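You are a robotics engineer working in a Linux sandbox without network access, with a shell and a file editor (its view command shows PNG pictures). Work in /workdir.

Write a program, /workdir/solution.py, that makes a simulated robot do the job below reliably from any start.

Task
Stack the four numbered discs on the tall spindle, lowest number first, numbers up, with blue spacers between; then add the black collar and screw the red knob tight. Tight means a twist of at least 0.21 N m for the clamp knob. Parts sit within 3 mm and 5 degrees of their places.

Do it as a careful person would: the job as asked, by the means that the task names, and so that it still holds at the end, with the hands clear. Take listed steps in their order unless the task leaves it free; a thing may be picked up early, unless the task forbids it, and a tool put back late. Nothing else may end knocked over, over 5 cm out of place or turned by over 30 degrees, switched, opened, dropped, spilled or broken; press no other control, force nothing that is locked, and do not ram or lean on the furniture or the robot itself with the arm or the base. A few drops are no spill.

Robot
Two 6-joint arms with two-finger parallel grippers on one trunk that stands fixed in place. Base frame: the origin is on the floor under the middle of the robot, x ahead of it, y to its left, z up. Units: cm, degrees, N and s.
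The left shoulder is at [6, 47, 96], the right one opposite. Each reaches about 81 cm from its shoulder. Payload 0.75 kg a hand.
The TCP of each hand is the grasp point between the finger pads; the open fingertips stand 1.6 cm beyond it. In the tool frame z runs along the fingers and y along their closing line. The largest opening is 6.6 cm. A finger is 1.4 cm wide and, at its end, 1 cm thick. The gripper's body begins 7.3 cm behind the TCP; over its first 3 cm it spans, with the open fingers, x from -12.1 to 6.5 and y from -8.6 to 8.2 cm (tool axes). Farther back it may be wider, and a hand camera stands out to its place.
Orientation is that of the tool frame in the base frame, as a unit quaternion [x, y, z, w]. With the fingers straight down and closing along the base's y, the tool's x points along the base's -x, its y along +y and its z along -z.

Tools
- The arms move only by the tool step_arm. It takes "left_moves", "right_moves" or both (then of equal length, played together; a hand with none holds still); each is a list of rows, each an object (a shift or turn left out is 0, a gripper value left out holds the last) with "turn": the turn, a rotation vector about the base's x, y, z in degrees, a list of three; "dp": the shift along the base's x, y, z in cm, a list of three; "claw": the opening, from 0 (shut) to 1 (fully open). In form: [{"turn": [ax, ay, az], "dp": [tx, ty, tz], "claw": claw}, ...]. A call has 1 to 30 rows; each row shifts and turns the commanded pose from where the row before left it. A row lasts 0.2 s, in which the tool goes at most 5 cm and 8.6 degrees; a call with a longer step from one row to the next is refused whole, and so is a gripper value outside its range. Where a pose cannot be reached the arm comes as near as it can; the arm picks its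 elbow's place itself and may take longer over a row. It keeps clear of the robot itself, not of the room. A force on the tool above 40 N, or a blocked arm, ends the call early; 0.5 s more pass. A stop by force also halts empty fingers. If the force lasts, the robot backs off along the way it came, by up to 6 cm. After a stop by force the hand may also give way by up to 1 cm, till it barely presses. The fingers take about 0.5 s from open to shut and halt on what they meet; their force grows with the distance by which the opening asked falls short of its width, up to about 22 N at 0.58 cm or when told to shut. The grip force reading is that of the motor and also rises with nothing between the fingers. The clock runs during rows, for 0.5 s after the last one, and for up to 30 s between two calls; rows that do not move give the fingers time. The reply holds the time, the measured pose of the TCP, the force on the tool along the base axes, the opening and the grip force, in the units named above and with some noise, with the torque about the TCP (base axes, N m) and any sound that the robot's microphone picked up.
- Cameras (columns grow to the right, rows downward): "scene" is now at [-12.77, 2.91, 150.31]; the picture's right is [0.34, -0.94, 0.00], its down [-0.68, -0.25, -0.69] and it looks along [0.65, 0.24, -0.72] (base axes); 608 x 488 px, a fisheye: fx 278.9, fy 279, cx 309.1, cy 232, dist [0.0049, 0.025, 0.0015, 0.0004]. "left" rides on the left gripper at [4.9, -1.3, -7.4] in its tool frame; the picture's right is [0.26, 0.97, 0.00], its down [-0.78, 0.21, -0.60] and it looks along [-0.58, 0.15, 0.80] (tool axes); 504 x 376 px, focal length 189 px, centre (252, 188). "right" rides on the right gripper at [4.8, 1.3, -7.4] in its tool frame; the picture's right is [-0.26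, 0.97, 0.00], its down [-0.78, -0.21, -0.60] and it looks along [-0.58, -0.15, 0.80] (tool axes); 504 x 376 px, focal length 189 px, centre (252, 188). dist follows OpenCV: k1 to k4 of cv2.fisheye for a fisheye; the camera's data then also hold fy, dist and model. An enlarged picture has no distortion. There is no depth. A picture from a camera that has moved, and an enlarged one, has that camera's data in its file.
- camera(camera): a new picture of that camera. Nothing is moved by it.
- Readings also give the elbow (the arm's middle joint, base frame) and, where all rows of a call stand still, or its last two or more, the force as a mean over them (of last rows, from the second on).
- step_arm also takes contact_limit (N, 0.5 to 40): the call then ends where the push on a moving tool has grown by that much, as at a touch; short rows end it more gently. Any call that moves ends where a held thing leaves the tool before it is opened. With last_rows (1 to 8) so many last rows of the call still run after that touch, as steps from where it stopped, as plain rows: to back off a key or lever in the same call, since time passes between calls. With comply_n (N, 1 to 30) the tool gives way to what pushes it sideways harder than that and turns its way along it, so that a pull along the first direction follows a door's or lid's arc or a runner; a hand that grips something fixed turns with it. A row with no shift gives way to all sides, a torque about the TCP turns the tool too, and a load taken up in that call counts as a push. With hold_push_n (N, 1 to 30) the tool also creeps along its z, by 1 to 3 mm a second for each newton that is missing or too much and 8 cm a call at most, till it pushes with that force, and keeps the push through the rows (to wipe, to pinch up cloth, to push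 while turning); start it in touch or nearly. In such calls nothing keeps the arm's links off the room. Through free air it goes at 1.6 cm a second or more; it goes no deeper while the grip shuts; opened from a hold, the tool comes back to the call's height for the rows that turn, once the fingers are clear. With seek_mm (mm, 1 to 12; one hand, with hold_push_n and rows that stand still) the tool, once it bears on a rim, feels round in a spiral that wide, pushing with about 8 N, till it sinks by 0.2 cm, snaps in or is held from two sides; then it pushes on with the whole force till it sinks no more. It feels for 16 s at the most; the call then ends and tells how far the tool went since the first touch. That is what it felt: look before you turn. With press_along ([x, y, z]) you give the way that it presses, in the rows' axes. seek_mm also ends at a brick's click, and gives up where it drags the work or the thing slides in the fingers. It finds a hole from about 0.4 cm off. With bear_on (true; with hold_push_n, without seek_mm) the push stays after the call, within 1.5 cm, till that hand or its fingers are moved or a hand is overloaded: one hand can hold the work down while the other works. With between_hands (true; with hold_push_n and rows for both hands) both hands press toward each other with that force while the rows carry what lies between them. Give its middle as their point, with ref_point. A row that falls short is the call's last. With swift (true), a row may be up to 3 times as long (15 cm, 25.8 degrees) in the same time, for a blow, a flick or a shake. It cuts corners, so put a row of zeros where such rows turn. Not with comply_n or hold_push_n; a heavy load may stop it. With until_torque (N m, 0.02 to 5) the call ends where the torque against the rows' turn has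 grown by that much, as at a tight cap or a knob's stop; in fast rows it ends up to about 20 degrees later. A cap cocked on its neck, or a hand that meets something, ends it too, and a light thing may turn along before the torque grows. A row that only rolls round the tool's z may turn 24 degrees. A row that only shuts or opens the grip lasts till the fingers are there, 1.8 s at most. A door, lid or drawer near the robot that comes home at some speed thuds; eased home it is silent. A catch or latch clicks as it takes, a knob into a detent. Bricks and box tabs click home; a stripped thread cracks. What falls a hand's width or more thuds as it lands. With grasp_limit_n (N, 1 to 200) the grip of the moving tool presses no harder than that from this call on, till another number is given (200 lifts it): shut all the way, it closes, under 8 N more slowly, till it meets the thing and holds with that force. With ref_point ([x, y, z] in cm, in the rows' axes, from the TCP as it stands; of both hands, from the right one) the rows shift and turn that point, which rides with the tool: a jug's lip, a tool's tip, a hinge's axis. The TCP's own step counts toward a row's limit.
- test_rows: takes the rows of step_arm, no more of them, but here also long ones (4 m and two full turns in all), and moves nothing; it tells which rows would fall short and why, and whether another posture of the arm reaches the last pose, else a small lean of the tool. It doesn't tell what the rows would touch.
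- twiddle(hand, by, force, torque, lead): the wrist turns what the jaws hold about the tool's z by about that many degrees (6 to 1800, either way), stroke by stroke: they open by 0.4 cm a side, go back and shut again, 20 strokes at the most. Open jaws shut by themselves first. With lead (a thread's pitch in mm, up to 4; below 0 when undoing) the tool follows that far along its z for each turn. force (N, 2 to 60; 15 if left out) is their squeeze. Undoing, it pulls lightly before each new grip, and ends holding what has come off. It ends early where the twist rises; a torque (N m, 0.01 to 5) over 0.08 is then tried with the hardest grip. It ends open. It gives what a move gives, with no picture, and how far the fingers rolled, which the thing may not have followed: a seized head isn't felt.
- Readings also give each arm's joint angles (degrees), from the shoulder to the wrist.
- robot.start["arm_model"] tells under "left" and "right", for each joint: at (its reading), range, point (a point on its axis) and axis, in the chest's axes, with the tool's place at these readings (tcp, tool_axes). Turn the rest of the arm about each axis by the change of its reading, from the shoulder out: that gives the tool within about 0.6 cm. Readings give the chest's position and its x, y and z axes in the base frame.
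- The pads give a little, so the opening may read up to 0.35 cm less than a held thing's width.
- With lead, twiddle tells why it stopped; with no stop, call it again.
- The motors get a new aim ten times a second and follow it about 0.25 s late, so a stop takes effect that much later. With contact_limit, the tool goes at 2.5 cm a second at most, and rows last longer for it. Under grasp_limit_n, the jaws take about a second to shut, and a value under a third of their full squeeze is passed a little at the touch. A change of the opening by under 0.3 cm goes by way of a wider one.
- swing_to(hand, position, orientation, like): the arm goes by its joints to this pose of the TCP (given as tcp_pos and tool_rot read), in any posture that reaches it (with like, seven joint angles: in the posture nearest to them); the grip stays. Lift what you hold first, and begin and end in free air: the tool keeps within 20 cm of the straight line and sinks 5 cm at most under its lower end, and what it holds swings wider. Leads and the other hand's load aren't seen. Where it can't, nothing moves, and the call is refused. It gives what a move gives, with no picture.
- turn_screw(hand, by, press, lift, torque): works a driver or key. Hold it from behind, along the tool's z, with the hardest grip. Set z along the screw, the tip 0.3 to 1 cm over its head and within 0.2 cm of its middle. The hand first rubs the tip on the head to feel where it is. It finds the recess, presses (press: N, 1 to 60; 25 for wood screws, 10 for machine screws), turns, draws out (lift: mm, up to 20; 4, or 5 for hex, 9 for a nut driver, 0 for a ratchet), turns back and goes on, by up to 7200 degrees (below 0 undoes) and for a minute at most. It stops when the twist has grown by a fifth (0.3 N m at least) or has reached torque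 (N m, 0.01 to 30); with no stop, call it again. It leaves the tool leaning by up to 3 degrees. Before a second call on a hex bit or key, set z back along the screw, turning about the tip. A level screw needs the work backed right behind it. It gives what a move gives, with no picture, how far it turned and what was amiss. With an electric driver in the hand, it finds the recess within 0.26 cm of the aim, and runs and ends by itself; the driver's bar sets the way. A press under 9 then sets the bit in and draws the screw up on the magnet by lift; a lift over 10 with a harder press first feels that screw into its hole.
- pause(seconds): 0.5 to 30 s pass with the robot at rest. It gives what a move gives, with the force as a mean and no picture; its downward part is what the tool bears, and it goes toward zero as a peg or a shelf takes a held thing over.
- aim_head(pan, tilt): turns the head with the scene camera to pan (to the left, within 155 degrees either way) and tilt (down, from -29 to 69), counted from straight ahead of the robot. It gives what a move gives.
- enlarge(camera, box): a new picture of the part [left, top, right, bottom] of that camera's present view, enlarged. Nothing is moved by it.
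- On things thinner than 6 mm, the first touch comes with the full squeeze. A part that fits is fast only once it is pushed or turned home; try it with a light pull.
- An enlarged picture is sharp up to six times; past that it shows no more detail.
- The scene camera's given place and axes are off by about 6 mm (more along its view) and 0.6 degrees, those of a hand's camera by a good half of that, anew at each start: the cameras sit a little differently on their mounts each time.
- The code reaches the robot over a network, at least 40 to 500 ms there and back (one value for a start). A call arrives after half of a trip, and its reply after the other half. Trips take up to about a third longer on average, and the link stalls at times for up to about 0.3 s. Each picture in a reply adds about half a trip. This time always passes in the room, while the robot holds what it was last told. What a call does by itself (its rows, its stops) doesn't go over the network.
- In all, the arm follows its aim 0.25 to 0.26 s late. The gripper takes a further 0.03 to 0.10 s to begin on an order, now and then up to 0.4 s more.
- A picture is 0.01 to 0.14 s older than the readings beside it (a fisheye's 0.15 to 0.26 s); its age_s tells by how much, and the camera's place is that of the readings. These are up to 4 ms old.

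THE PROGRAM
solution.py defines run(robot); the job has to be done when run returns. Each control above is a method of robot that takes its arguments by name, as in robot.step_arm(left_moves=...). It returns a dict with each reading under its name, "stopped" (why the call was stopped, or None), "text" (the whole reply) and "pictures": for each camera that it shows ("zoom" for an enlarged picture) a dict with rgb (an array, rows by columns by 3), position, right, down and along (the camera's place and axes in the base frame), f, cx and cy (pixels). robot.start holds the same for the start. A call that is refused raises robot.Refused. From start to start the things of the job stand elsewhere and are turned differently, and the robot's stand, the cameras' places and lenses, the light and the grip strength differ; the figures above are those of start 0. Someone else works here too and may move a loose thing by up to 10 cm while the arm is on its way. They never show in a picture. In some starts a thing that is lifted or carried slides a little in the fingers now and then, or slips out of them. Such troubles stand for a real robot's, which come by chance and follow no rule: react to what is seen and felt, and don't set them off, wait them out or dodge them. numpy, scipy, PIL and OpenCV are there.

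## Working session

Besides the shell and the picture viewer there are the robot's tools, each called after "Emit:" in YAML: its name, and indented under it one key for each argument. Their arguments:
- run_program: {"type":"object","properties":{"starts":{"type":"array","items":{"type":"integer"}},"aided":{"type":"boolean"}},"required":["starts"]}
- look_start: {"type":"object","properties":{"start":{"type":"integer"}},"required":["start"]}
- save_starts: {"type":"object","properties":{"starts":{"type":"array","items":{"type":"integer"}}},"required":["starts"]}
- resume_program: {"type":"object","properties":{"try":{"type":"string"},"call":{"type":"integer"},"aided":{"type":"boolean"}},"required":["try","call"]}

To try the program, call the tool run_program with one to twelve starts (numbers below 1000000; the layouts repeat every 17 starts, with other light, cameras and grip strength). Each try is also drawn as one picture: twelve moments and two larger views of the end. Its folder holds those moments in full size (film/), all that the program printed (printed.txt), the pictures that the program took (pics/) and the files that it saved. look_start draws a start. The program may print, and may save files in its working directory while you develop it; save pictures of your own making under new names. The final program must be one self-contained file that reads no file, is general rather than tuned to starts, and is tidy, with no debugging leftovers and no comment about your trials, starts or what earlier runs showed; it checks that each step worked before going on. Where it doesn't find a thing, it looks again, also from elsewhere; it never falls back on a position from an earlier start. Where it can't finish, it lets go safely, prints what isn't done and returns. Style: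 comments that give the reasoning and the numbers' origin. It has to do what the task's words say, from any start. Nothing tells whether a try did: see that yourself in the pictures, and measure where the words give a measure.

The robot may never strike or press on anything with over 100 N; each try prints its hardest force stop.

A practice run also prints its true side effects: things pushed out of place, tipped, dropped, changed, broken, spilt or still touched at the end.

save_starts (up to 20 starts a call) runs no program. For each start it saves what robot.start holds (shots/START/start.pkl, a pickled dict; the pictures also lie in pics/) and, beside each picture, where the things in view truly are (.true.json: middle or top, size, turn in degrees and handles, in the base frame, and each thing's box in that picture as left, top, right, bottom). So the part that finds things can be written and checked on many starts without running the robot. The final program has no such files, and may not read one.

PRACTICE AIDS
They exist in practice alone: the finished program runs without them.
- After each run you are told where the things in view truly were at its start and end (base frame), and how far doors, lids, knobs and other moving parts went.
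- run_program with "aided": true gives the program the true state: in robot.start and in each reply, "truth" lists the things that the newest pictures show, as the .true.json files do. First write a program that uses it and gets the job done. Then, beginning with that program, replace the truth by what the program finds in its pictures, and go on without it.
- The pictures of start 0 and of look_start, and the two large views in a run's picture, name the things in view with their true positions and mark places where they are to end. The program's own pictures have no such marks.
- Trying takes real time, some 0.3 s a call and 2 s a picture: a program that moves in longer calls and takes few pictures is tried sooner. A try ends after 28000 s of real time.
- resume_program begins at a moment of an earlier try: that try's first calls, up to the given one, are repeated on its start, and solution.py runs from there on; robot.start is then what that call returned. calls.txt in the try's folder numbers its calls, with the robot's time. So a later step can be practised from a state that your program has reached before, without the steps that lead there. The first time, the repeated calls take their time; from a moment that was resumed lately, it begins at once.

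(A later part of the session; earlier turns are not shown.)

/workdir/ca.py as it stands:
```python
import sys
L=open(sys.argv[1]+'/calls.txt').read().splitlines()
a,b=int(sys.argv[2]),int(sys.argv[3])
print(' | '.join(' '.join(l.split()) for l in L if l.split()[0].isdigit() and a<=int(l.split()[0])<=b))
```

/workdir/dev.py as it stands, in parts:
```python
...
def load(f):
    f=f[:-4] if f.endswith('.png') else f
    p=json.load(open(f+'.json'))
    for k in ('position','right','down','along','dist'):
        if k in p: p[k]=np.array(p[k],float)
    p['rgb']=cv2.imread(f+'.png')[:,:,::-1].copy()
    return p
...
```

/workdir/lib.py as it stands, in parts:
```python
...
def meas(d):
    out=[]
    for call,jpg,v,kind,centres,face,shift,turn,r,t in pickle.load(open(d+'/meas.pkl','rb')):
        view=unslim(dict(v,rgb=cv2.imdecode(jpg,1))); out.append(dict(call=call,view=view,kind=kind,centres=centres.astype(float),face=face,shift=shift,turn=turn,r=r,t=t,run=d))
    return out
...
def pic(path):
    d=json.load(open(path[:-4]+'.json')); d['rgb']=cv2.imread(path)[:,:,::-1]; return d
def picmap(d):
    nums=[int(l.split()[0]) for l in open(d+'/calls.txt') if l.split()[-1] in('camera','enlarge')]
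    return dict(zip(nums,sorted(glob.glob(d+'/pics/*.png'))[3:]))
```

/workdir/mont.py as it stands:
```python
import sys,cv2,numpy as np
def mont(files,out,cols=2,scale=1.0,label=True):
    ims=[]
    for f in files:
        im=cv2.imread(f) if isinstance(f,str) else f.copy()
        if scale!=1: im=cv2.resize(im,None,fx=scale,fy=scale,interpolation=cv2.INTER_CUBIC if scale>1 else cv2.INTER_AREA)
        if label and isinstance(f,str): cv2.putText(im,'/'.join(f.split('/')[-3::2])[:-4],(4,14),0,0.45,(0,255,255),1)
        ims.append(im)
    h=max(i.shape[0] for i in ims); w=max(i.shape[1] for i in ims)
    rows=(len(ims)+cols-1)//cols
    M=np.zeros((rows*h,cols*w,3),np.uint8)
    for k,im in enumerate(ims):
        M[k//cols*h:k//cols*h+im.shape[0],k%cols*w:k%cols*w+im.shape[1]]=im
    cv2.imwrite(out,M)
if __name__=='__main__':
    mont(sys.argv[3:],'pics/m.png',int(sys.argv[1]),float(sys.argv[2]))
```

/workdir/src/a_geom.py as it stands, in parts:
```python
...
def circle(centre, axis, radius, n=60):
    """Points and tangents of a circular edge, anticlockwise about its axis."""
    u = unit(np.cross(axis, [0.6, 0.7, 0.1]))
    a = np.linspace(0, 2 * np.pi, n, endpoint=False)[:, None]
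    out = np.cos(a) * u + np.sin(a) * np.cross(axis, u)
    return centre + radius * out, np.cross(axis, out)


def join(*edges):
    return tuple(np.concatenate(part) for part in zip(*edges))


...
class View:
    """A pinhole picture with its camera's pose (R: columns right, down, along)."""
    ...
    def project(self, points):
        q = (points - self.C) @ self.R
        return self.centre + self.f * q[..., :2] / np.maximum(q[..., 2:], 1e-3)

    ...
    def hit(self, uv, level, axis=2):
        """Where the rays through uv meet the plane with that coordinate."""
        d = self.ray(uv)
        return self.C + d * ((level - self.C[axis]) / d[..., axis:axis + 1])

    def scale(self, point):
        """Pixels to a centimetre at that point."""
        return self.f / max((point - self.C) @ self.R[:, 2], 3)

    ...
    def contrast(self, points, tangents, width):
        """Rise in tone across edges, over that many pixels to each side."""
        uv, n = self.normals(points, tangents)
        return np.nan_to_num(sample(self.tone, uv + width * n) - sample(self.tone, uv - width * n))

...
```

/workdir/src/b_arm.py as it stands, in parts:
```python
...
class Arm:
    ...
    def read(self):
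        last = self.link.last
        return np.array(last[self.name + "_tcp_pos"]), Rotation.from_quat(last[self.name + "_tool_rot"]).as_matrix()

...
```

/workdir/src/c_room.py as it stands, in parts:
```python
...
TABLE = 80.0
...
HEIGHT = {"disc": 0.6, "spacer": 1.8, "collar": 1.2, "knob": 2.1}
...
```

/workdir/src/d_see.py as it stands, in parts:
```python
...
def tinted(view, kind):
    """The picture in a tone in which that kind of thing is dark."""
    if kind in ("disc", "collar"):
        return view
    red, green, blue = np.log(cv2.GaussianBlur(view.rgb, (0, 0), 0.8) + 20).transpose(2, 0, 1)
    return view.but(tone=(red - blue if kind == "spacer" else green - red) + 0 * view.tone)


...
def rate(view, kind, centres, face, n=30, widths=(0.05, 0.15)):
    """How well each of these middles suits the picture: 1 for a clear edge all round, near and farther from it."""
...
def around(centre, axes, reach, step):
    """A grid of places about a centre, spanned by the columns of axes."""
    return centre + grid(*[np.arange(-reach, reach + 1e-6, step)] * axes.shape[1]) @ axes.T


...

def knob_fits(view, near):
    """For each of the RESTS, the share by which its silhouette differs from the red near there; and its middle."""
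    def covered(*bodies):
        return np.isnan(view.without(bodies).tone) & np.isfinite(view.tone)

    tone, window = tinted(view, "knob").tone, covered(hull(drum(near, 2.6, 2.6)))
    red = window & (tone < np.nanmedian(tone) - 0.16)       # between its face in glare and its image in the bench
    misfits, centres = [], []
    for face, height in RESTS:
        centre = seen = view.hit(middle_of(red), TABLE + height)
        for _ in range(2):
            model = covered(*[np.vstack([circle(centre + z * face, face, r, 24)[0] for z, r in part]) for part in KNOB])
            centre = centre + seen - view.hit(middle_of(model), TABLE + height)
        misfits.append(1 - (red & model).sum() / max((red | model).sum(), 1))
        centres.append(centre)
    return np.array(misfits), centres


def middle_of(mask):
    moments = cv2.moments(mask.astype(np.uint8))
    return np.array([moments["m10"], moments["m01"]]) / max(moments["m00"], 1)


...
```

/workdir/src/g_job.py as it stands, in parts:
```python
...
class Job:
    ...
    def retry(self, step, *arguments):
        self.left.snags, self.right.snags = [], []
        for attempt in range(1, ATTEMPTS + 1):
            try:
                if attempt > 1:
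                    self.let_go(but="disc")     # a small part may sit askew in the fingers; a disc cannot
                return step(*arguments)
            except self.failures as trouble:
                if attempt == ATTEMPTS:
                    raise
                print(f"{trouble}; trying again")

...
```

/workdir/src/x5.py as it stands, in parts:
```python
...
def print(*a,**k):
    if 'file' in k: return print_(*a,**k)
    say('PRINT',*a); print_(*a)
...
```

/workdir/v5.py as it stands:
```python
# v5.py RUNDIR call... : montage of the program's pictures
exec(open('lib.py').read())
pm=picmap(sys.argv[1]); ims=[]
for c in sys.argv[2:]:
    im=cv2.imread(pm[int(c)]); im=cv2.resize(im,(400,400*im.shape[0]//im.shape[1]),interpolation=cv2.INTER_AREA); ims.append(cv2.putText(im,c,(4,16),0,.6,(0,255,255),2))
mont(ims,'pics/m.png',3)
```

View /workdir/pics/m.png

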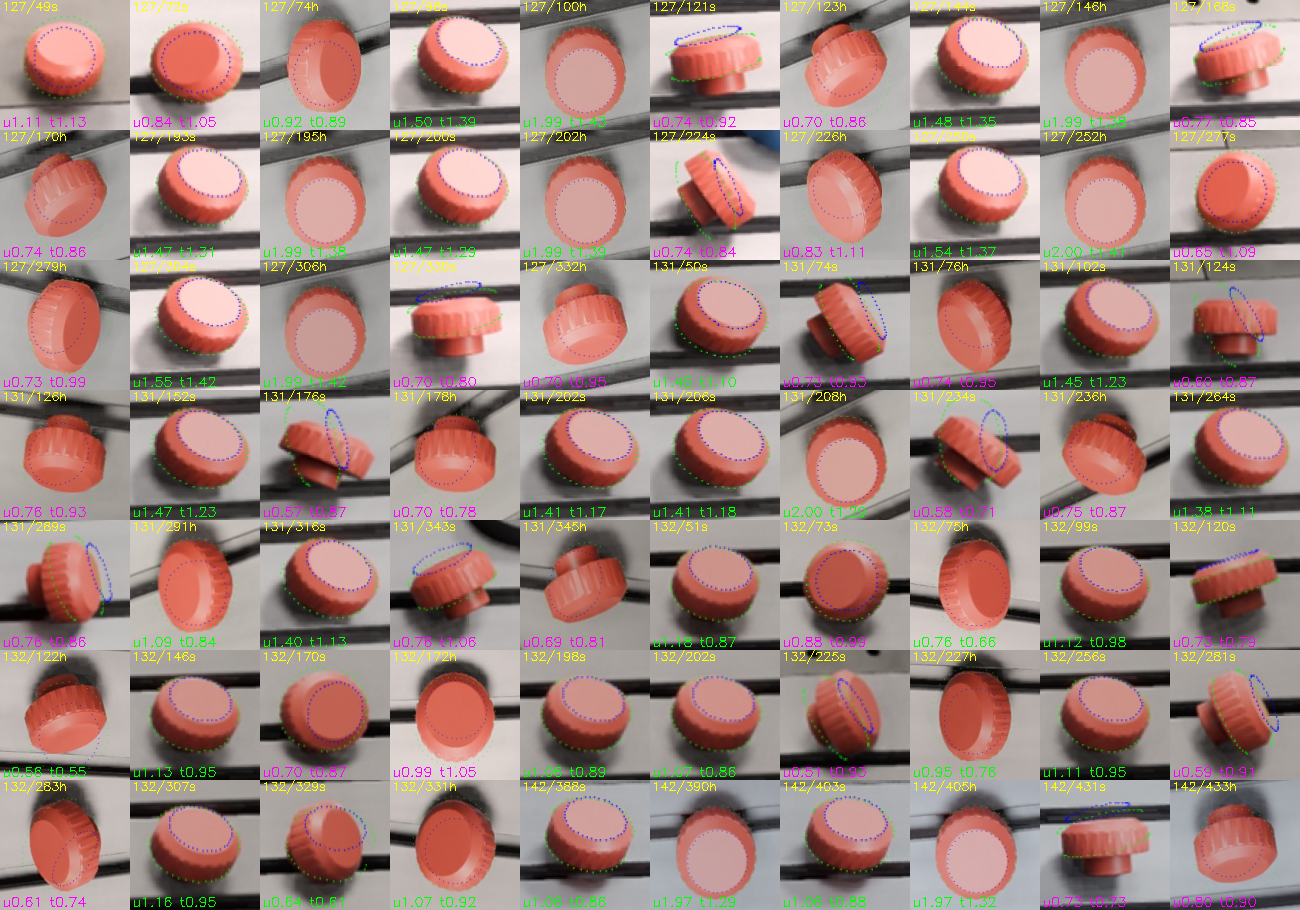

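View /workdir/pics/m2.png

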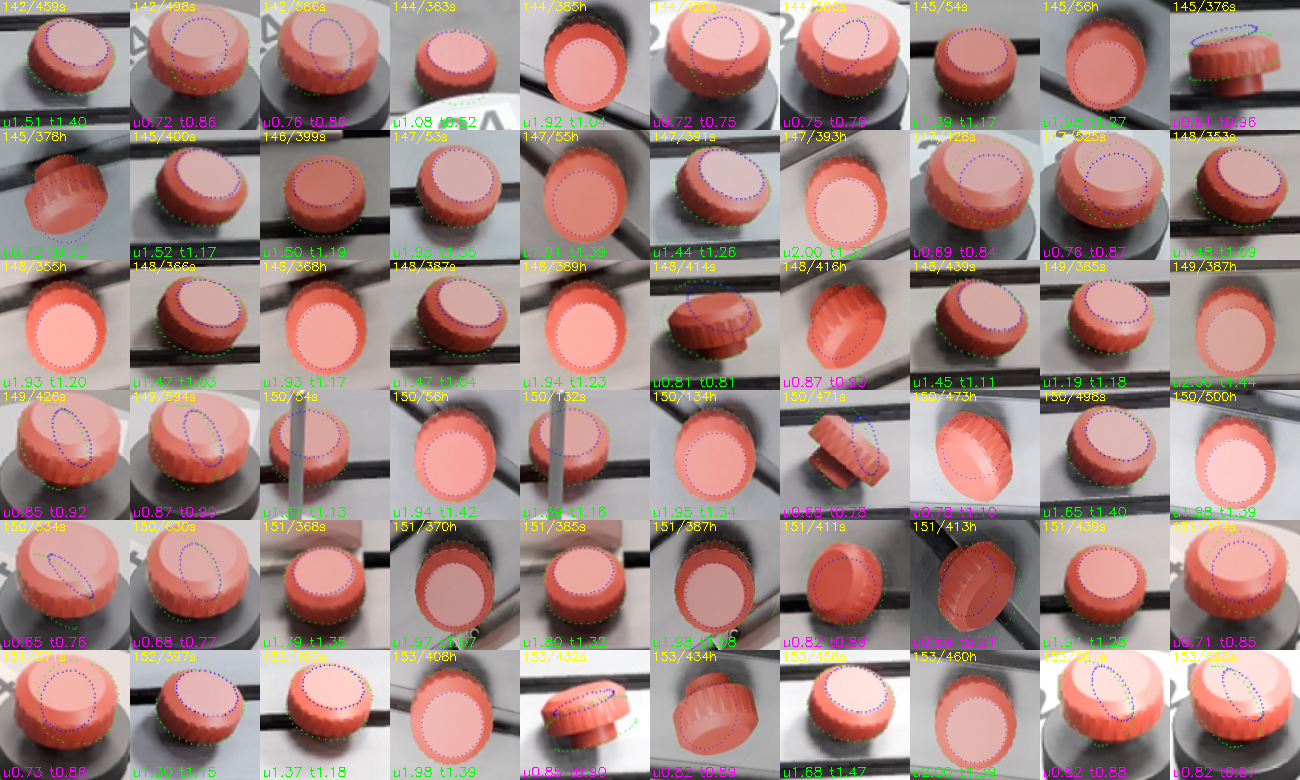

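```bash
cd /workdir && cat > p17.py <<'E'
exec(open('lib.py').read())
K=pickle.load(open('knobpics.pkl','rb'))
tipped={'127':[72,74,121,123,168,170,224,226,277,279,330,332],'131':[74,76,124,126,176,178,234,236,289,291,343,345],'132':[73,75,120,122,170,172,225,227,281,283,329,331],
'142':[431,433],'145':[376,378],'148':[414,416],'150':[471,473],'151':[411,413],'153':[432,434]}
def up(view,near,sat):
    view=tinted(view,'knob'); centres=around(view.hit(view.project(near),TABLE+1.05),np.eye(3,2),1,0.05)
    points,tangents=circle(HEIGHT['knob']/2*Z,Z,1.18,30)
    rise=view.contrast(centres[:,None]+points,tangents,max(0.07*view.scale(near),1.5))
    top=np.abs(np.clip(rise/sat,-1,1).mean(1)); o=rate(view,'knob',centres,Z); k=(top+o).argmax()
    return top[k]+o[k],top[k],o[k],np.minimum(top,o).max()
for sat in (.06,.03):
  R={}
  for o in K:
    if o['wid']>3.8 or (o['scene'] and o['call']>=420 and o['call'] not in (431,459,439,471,498,432,458)) or (o['run'][-3:]=='142' and o['call']==498): continue
    R.setdefault((o['scene'],o['call'] in tipped.get(o['run'][-3:],[])),[]).append(up(View(pic(o['file'])),o['C'],sat))
  for k,v in R.items(): v=np.array(v); print(sat,'scene,tipped',k,len(v),'min',v.min(0),'max',v.max(0))
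# upright knobs in older hand pictures
for sat in (.06,.03):
  v=[]
  for d in sorted(glob.glob('runs/031_*')+glob.glob('runs/029_*')+glob.glob('runs/027_*')):
    M=[m for m in meas(d) if m['kind']=='knob' and m['r'] and m['r'][0][2]<82 and m['view'].C[2]<130]
    for m in M[:1]: v.append(up(m['view'],m['r'][0],sat))
  v=np.array(v); print(sat,len(v),np.sort(v[:,0]),np.sort(v[:,3])[:8])
E
time python3 p17.py
```

```text
0.06 scene,tipped (True, False) 48 min [1.06 0.14 0.62 0.38] max [1.97 1.   0.97 0.97]
0.06 scene,tipped (True, True) 24 min [0.88 0.36 0.17 0.33] max [1.26 0.79 0.89 0.56]
0.06 scene,tipped (False, True) 24 min [0.7  0.11 0.38 0.27] max [1.09 0.45 0.78 0.43]
0.06 scene,tipped (False, False) 28 min [1.92 0.96 0.93 0.93] max [2. 1. 1. 1.]
0.03 scene,tipped (True, False) 48 min [1.07 0.14 0.59 0.4 ] max [1.98 1.   0.98 0.98]
0.03 scene,tipped (True, True) 24 min [0.96 0.37 0.18 0.34] max [1.28 0.93 0.89 0.58]
0.03 scene,tipped (False, True) 24 min [0.78 0.19 0.29 0.32] max [1.2  0.6  0.78 0.45]
0.03 scene,tipped (False, False) 28 min [1.93 1.   0.93 0.93] max [2. 1. 1. 1.]
0.06 36 [1.53 1.62 1.7  1.74 1.74 1.77 1.88 1.89 1.9  1.91 1.92 1.92 1.93 1.94 1.96 1.96 1.96 1.96 1.97 1.97 1.97 1.98 1.98 1.99 1.99 1.99 1.99 1.99 1.99 1.99 1.99 1.99 2.   2.   2.   2.  ] [0.56 0.66 0.73 0.75 0.78 0.84 0.91 0.92]
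0.03 36 [1.51 1.64 1.73 1.79 1.82 1.86 1.91 1.94 1.94 1.95 1.95 1.96 1.96 1.96 1.96 1.96 1.97 1.97 1.97 1.97 1.99 1.99 1.99 1.99 1.99 1.99 1.99 1.99 1.99 1.99 1.99 2.   2.   2.   2.   2.  ] [0.61 0.68 0.76 0.83 0.85 0.88 0.91 0.94]
real	1m8.057s
user	1m3.132s
sys	0m4.928s
```

```bash
cd /workdir && cat > p18.py <<'E'
exec(open('lib.py').read())
K=pickle.load(open('knobpics.pkl','rb'))
tipped={'127':[72,74,121,123,168,170,224,226,277,279,330,332],'131':[74,76,124,126,176,178,234,236,289,291,343,345],'132':[73,75,120,122,170,172,225,227,281,283,329,331],
'142':[431,433],'145':[376,378],'148':[414,416],'150':[471,473],'151':[411,413],'153':[432,434]}
src=open('src/d_see.py').read(); src=src[src.index('def knob_fits'):src.index('def middle_of')].replace('near):','near,th):').replace('- 0.16','- th'); exec(src)
RESTS=RESTS[1:]
T=[o for o in K if o['call'] in tipped.get(o['run'][-3:],[])]
for s,h in zip(T[::2],T[1::2]):
    line=f"{s['run'][-3:]}/{s['call']}"
    for th in (.16,.25,.35):
        a=knob_fits(View(pic(s['file'])),s['C'],th)[0]; b=knob_fits(View(pic(h['file'])),h['C'],th)[0]; t=a+b; k=t.argmin()
        far=np.abs((np.arange(60)-k+30)%60-30)>6
        line+=f"   | k{k:2d} {a[k]:.2f} {b[k]:.2f} m{t[far].min()-t[k]:.2f}"
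    print(line)
E
time python3 p18.py; python3 ca.py runs/035_start143 270 345
```

```text
127/72   | k30 0.04 0.03 m0.06   | k30 0.11 0.04 m0.06   | k57 0.14 0.25 m0.07
127/121   | k17 0.06 0.04 m0.23   | k17 0.16 0.07 m0.21   | k16 0.37 0.22 m0.07
127/168   | k18 0.10 0.03 m0.24   | k18 0.30 0.07 m0.14   | k16 0.46 0.27 m0.05
127/224   | k 2 0.09 0.03 m0.25   | k 3 0.18 0.10 m0.20   | k 4 0.26 0.22 m0.17
127/277   | k33 0.04 0.04 m0.09   | k33 0.11 0.04 m0.08   | k 0 0.15 0.14 m0.01
127/330   | k17 0.05 0.02 m0.25   | k17 0.15 0.08 m0.22   | k17 0.42 0.22 m0.04
131/74   | k 1 0.07 0.04 m0.22   | k 2 0.08 0.06 m0.21   | k 2 0.19 0.14 m0.19
131/124   | k14 0.04 0.03 m0.32   | k14 0.05 0.04 m0.31   | k14 0.12 0.10 m0.27
131/176   | k 9 0.05 0.05 m0.31   | k 9 0.10 0.05 m0.27   | k 9 0.20 0.11 m0.21
131/234   | k 6 0.05 0.06 m0.27   | k 6 0.07 0.06 m0.26   | k 5 0.16 0.10 m0.24
131/289   | k54 0.12 0.04 m0.06   | k54 0.09 0.05 m0.08   | k56 0.14 0.14 m0.11
131/343   | k20 0.14 0.10 m0.18   | k19 0.17 0.11 m0.16   | k19 0.22 0.19 m0.16
132/73   | k35 0.07 0.06 m0.05   | k34 0.13 0.06 m0.04   | k34 0.16 0.14 m0.02
132/120   | k18 0.08 0.07 m0.24   | k18 0.13 0.09 m0.24   | k18 0.21 0.15 m0.19
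132/170   | k40 0.05 0.05 m0.02   | k39 0.08 0.09 m0.03   | k22 0.10 0.14 m0.05
132/225   | k58 0.05 0.05 m0.11   | k58 0.08 0.09 m0.09   | k59 0.17 0.14 m0.07
132/281   | k59 0.07 0.06 m0.19   | k 0 0.13 0.08 m0.16   | k 1 0.25 0.17 m0.07
132/329   | k55 0.04 0.03 m0.08   | k55 0.08 0.08 m0.08   | k57 0.16 0.13 m0.05
142/431   | k16 0.04 0.03 m0.28   | k16 0.10 0.03 m0.26   | k15 0.38 0.15 m0.13
145/376   | k17 0.05 0.04 m0.26   | k16 0.06 0.05 m0.25   | k16 0.15 0.10 m0.21
148/414   | k19 0.06 0.03 m0.19   | k18 0.09 0.02 m0.18   | k18 0.16 0.08 m0.17
150/471   | k 5 0.07 0.03 m0.27   | k 5 0.13 0.07 m0.26   | k 6 0.23 0.19 m0.20
151/411   | k33 0.04 0.06 m0.08   | k33 0.03 0.03 m0.12   | k33 0.06 0.02 m0.14
153/432   | k19 0.05 0.02 m0.21   | k19 0.17 0.03 m0.19   | k19 0.35 0.13 m0.07
270 440.4 s step_arm | 271 441.4 s step_arm | 272 442.4 s step_arm | 273 443.4 s step_arm | 274 444.4 s step_arm | 275 445.4 s step_arm | 276 446.4 s step_arm | 277 450.1 s step_arm | 278 451.6 s step_arm | 279 451.9 s enlarge | 280 453.3 s step_arm | 281 454.3 s step_arm | 282 455.3 s step_arm | 283 456.3 s step_arm | 284 457.3 s step_arm | 285 458.3 s step_arm | 286 459.3 s step_arm | 287 460.3 s step_arm | 288 461.3 s step_arm | 289 462.3 s step_arm | 290 463.3 s step_arm | 291 465.5 s step_arm | 292 466.8 s step_arm | 293 469.2 s step_arm | 294 471.4 s swing_to | 295 471.7 s enlarge | 296 472.3 s enlarge | 297 473.8 s enlarge | 298 475.2 s enlarge | 299 476.6 s enlarge | 300 481.8 s step_arm | 301 484.6 s swing_to | 302 486.8 s step_arm | 303 487.9 s step_arm | 304 489.3 s step_arm | 305 491.6 s step_arm | 306 491.9 s enlarge | 307 494.5 s swing_to | 308 495.7 s step_arm | 309 496.7 s step_arm | 310 497.7 s step_arm | 311 498.7 s step_arm | 312 500.1 s step_arm | 313 501.5 s step_arm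 | 314 502.9 s step_arm | 315 504.2 s step_arm | 316 505.4 s step_arm | 317 506.7 s step_arm | 318 507.9 s step_arm | 319 509.1 s step_arm | 320 510.3 s step_arm | 321 511.5 s step_arm | 322 512.9 s step_arm | 323 515.0 s step_arm | 324 517.8 s swing_to | 325 518.2 s enlarge | 326 519.7 s enlarge | 327 521.2 s enlarge | 328 522.7 s enlarge | 329 523.2 s enlarge | 330 523.7 s enlarge | 331 525.3 s enlarge | 332 527.0 s enlarge | 333 528.4 s enlarge | 334 528.8 s enlarge | 335 529.3 s enlarge | 336 530.9 s enlarge | 337 532.3 s enlarge | 338 533.9 s enlarge | 339 534.3 s enlarge | 340 534.8 s enlarge | 341 536.3 s enlarge | 342 537.7 s enlarge | 343 539.3 s enlarge | 344 539.8 s enlarge | 345 540.3 s enlarge
real	0m58.073s
user	0m57.324s
sys	0m0.924s
```

```bash
cd /workdir && sed -i 's/400/600/g; s/,3)$/,2)/' v5.py && python3 v5.py runs/035_start143 299 306 328 329
```

```text
(no output)
```

View /workdir/pics/m.png

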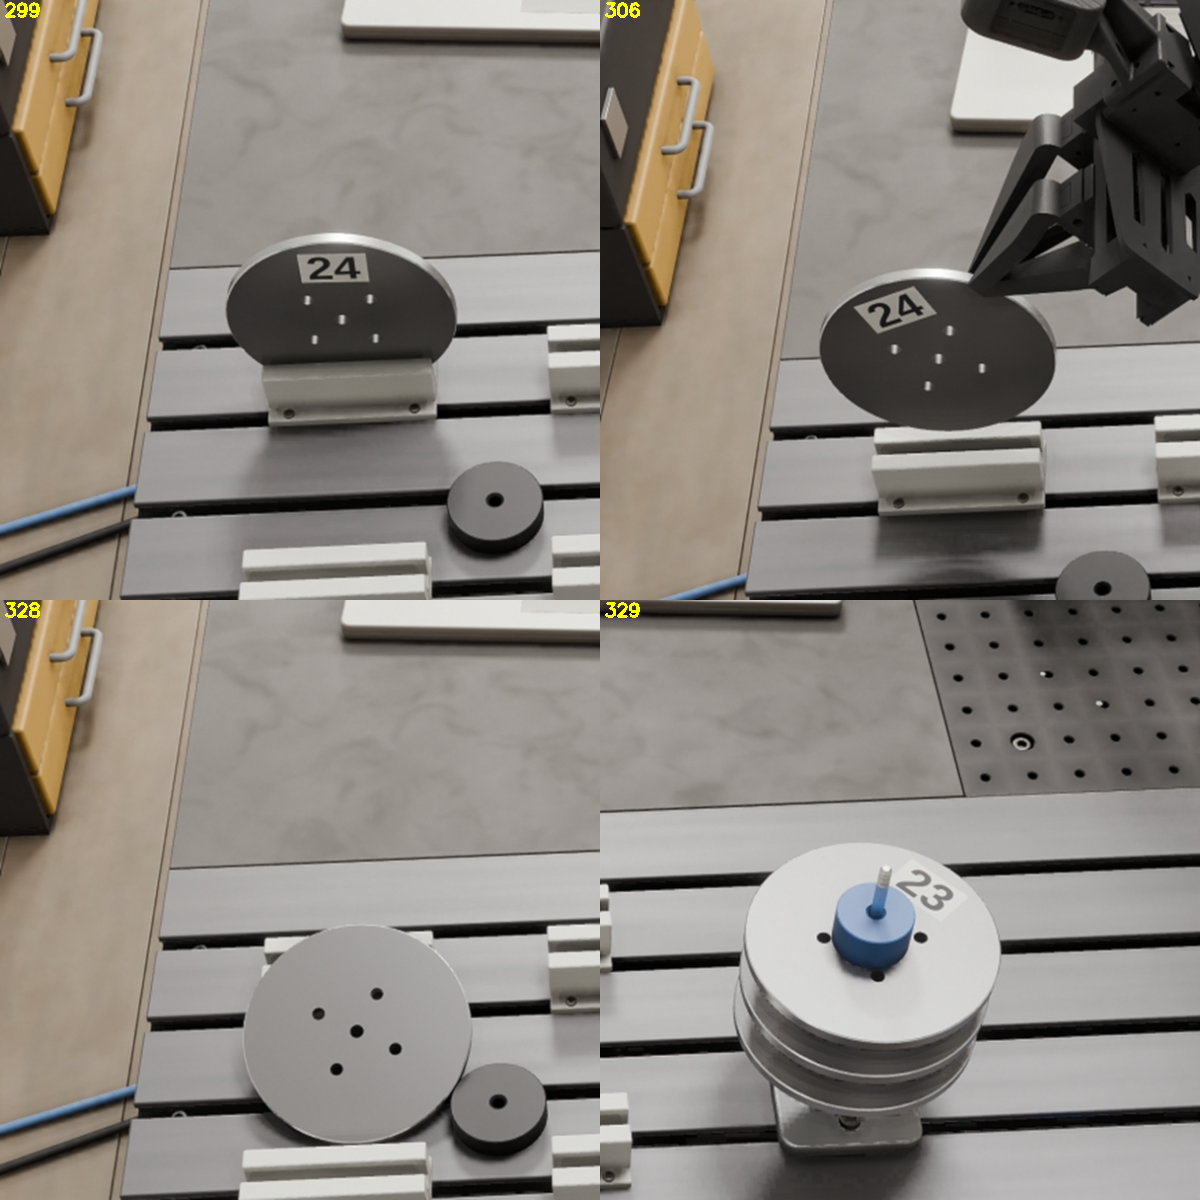

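```bash
cd /workdir && grep -H "slid\|slipped" runs/0[2-3]*/printed.txt | sed 's/runs\///; s/\/printed.txt//; s/; trying again//' | awk -F: '{a[$1]=a[$1]" |"$2} END{for(k in a) print k a[k]}' | sort | cut -c1-220; ls -d runs/02[3-9]* runs/03* | wc -l
```

```text
032_start135 |the disc 22 has slid in the fingers
032_start138 |the disc 23 has slid nearly out of the fingers |the disc 24 has slipped out of the fingers
035_start143 |the disc 24 has slid nearly out of the fingers
107
```

```bash
cd /workdir && cat > p19.py <<'E'
exec(open('lib.py').read())
pm=picmap('runs/035_start143'); v=View(pic(pm[306])); im=cv2.imread(pm[306]); print(im.shape,v.f,v.C)
cv2.imwrite('pics/m.png',cv2.resize(im[290:400,180:350],None,fx=7,fy=7,interpolation=cv2.INTER_CUBIC))
E
python3 p19.py; cat resume.sh; cat src/x11.py
```

```text
(608, 608, 3) 1831.1 [-12.84  -0.41 149.48]
#!/bin/bash
# resume.sh CKFILE dev files...
cd /workdir; ck=$1; shift; cat src/[a-h]_*.py src/x0.py "$@" > solution.py; echo "STATE='$(base64 -w0 $ck)'; CALLS[0]=$(basename $ck | cut -d_ -f2)" >> solution.py; python3 -m py_compile solution.py && wc solution.py
def run(robot):
    job=Job(robot); F,P,room=job.finder,job.planner,job.room; g=np.random.default_rng(int(abs(robot.start['left_tcp_pos'][0])*100))
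    def tk():
        F.eyes.scene(room.foot+grid([-10,20],[-45,10],[0])); t=near(job.link,'knob',room.foot); return t and (t['centre'],{k:v for k,v in t.items() if 'tilt' in k or 'lean' in k or 'turn' in k})
    try:
        job.let_go(); F.fixture(); F.survey(); F.calibrate(job.right,[0,0,2]); F.calibrate(job.left,[3,19,2])
        for n in range(7):
            knob=F.parts('knob')[0]; F.attitude(knob)
            if knob.face[2]>.9:
                for _ in range(12):
                    f,h=RESTS[g.integers(1,61) if n%4!=3 else g.integers(61,121)]; spots=[s for s in P.free_spots(knob) if s[1]<room.foot[1]]; spot=spots[g.integers(len(spots))]+(h-1.05)*Z
                    plan=P.choose(knob,ALL_LEANS,lambda a:P.table_way(a,knob,knob.centre),lambda a:P.table_way(a,knob,spot,f))
                    if plan and plan.merit>-.6: break
                else: continue
                job.take(knob,plan); way=P.table_way(plan.arm,knob,spot,f)
                job.put(plan.arm,spot-.1*Z,way); room.park(plan.arm); say('TIPPED',f,spot,tk()); room.loose.remove(knob)
            try:
                knob=F.parts('knob')[0]; F.attitude(knob); say('SEEN',knob.face,knob.centre)
                if knob.face[2]<.9: say('RIGHTED',job.shift(knob),tk())
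            except Trouble as t: say('TROUBLE',t); job.let_go()
    except Exception: say(traceback.format_exc())
    pickle.dump(MEAS,open('meas.pkl','wb'))
```

View /workdir/pics/m.png

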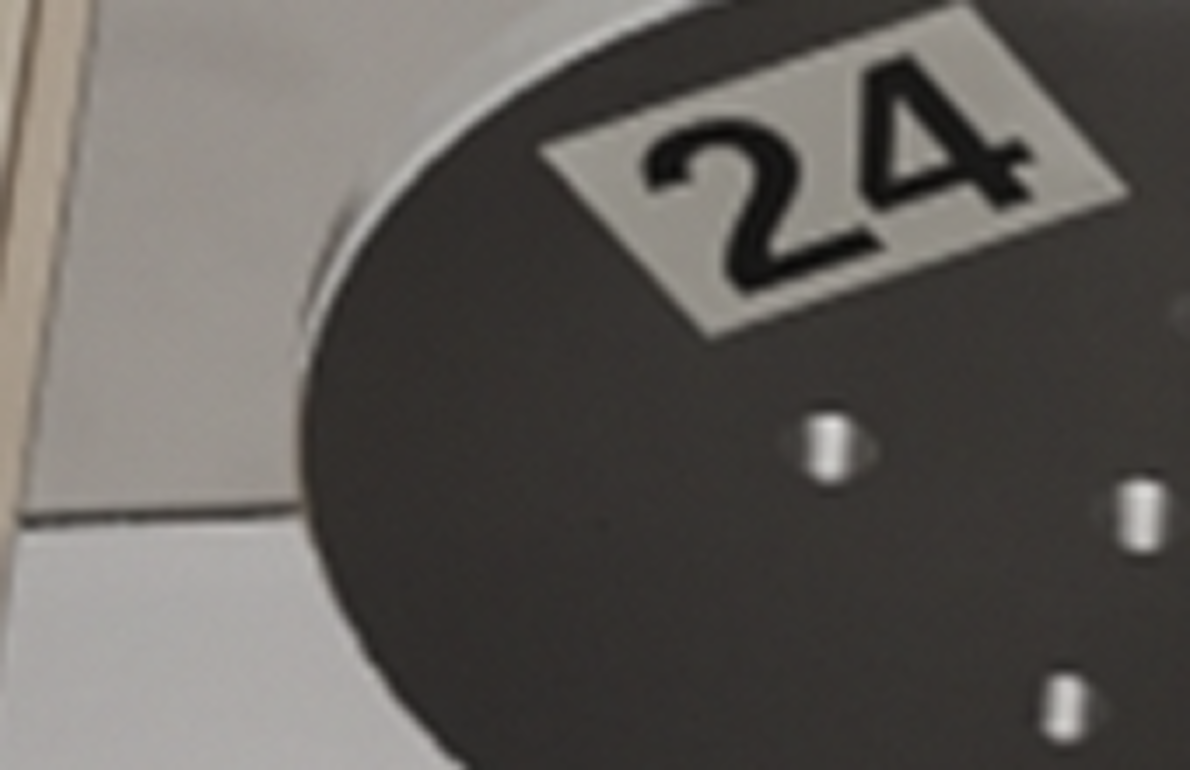

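```bash
cd /workdir && sed -i 's/im\[290:400,180:350\],None,fx=7,fy=7/im[410:530,260:470],None,fx=4,fy=4/' p19.py && python3 p19.py; cat runs/032_start138/printed.txt; grep -c . runs/032_start138/calls.txt
```

```text
(608, 608, 3) 1831.1 [-12.84  -0.41 149.48]
the disc 23 has slid nearly out of the fingers; trying again
the disc 24 has slipped out of the fingers; trying again
Stopping, as the right arm stopped (right hand): the held thing left the tool; the commanded pose is now the measured one. Not done: put a disc on, put a collar on, put a knob on, screw the knob tight.
332
```

View /workdir/pics/m.png

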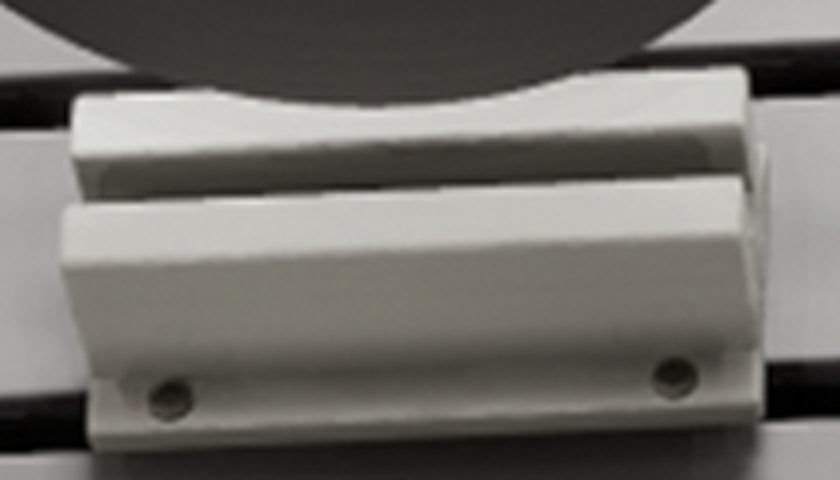

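```bash
cd /workdir && python3 ca.py runs/035_start151 366 386; echo; python3 - <<'E'
L=[l.split() for l in open('/workdir/runs/035_start149/calls.txt')]
s=''.join({'step_arm':'.','swing_to':'S','enlarge':'e','camera':'c','aim_head':'h'}[l[-1]] for l in L)
for i in range(0,len(s),100): print(i+1,s[i:i+100])
E
python3 v5.py runs/035_start151 374 376
```

```text
366 517.5 s enlarge | 367 518.7 s enlarge | 368 519.9 s enlarge | 369 523.1 s swing_to | 370 523.3 s enlarge | 371 526.3 s swing_to | 372 539.7 s step_arm | 373 542.2 s swing_to | 374 542.4 s enlarge | 375 544.8 s step_arm | 376 545.0 s enlarge | 377 547.3 s step_arm | 378 548.8 s swing_to | 379 550.5 s step_arm | 380 552.9 s swing_to | 381 553.1 s enlarge | 382 553.4 s enlarge | 383 554.8 s enlarge | 384 556.1 s enlarge | 385 557.3 s enlarge | 386 560.5 s swing_to

1 SShceeeeeScScScScScScScSScSScScScScScScSScSScSSeeeeeeee.S.......eSS.e...................Seeeee.Se.e.
101 ...e..SS.e................Seeeee.S.....eSSe.S......SSS.e.................Seeeee.Se.e...e..SS.e......
201 .........Seeeee.S....eSe.S.......SSS.e....................Seeeee.Se.e..e..SS.e................Seeeee
301 .S....eSe.S....SSS.e...................Seeeee.Se.e.e..SS.e....................SeeeeeeSeS.Se.e.....e.
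401 .SS.e...................Se.S........................................................................
501 ...............................................S.S.............S...........S.......S....S...Se
```

View /workdir/pics/m.png

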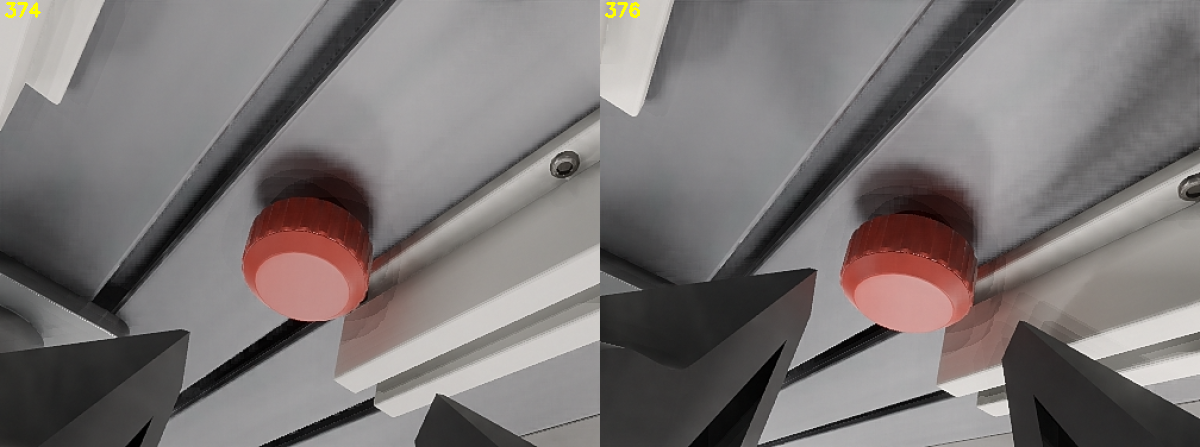

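```bash
cd /workdir && cat > p20.py <<'E'
exec(open('lib.py').read())
pm=picmap('runs/035_start143'); v=View(pic(pm[306]))
f=lambda p:np.array(p)/4+[260,410]-.375
top=v.hit(f([(72,97),(72,157),(62,205),(62,264),(748,68),(748,125),(742,177),(742,234)]),82.8); print(top)
x=top[3,0]; print('wall foot',v.hit(f([(90,378)]),x,0),'flange',v.hit(f([(88,425)]),80.4),v.hit(f([(88,450)]),80),v.hit(f([(765,415)]),80))
E
python3 p20.py
```

```text
[[42.47 14.46 82.8 ]
 [41.56 14.39 82.8 ]
 [40.84 14.45 82.8 ]
 [39.97 14.39 82.8 ]
 [42.5   6.53 82.8 ]
 [41.63  6.52 82.8 ]
 [40.85  6.57 82.8 ]
 [40.01  6.56 82.8 ]]
wall foot [[39.97 14.41 80.62]] flange [[39.44 14.43 80.4 ]] [[39.38 14.49 80.  ]] [[39.48  6.53 80.  ]]
```

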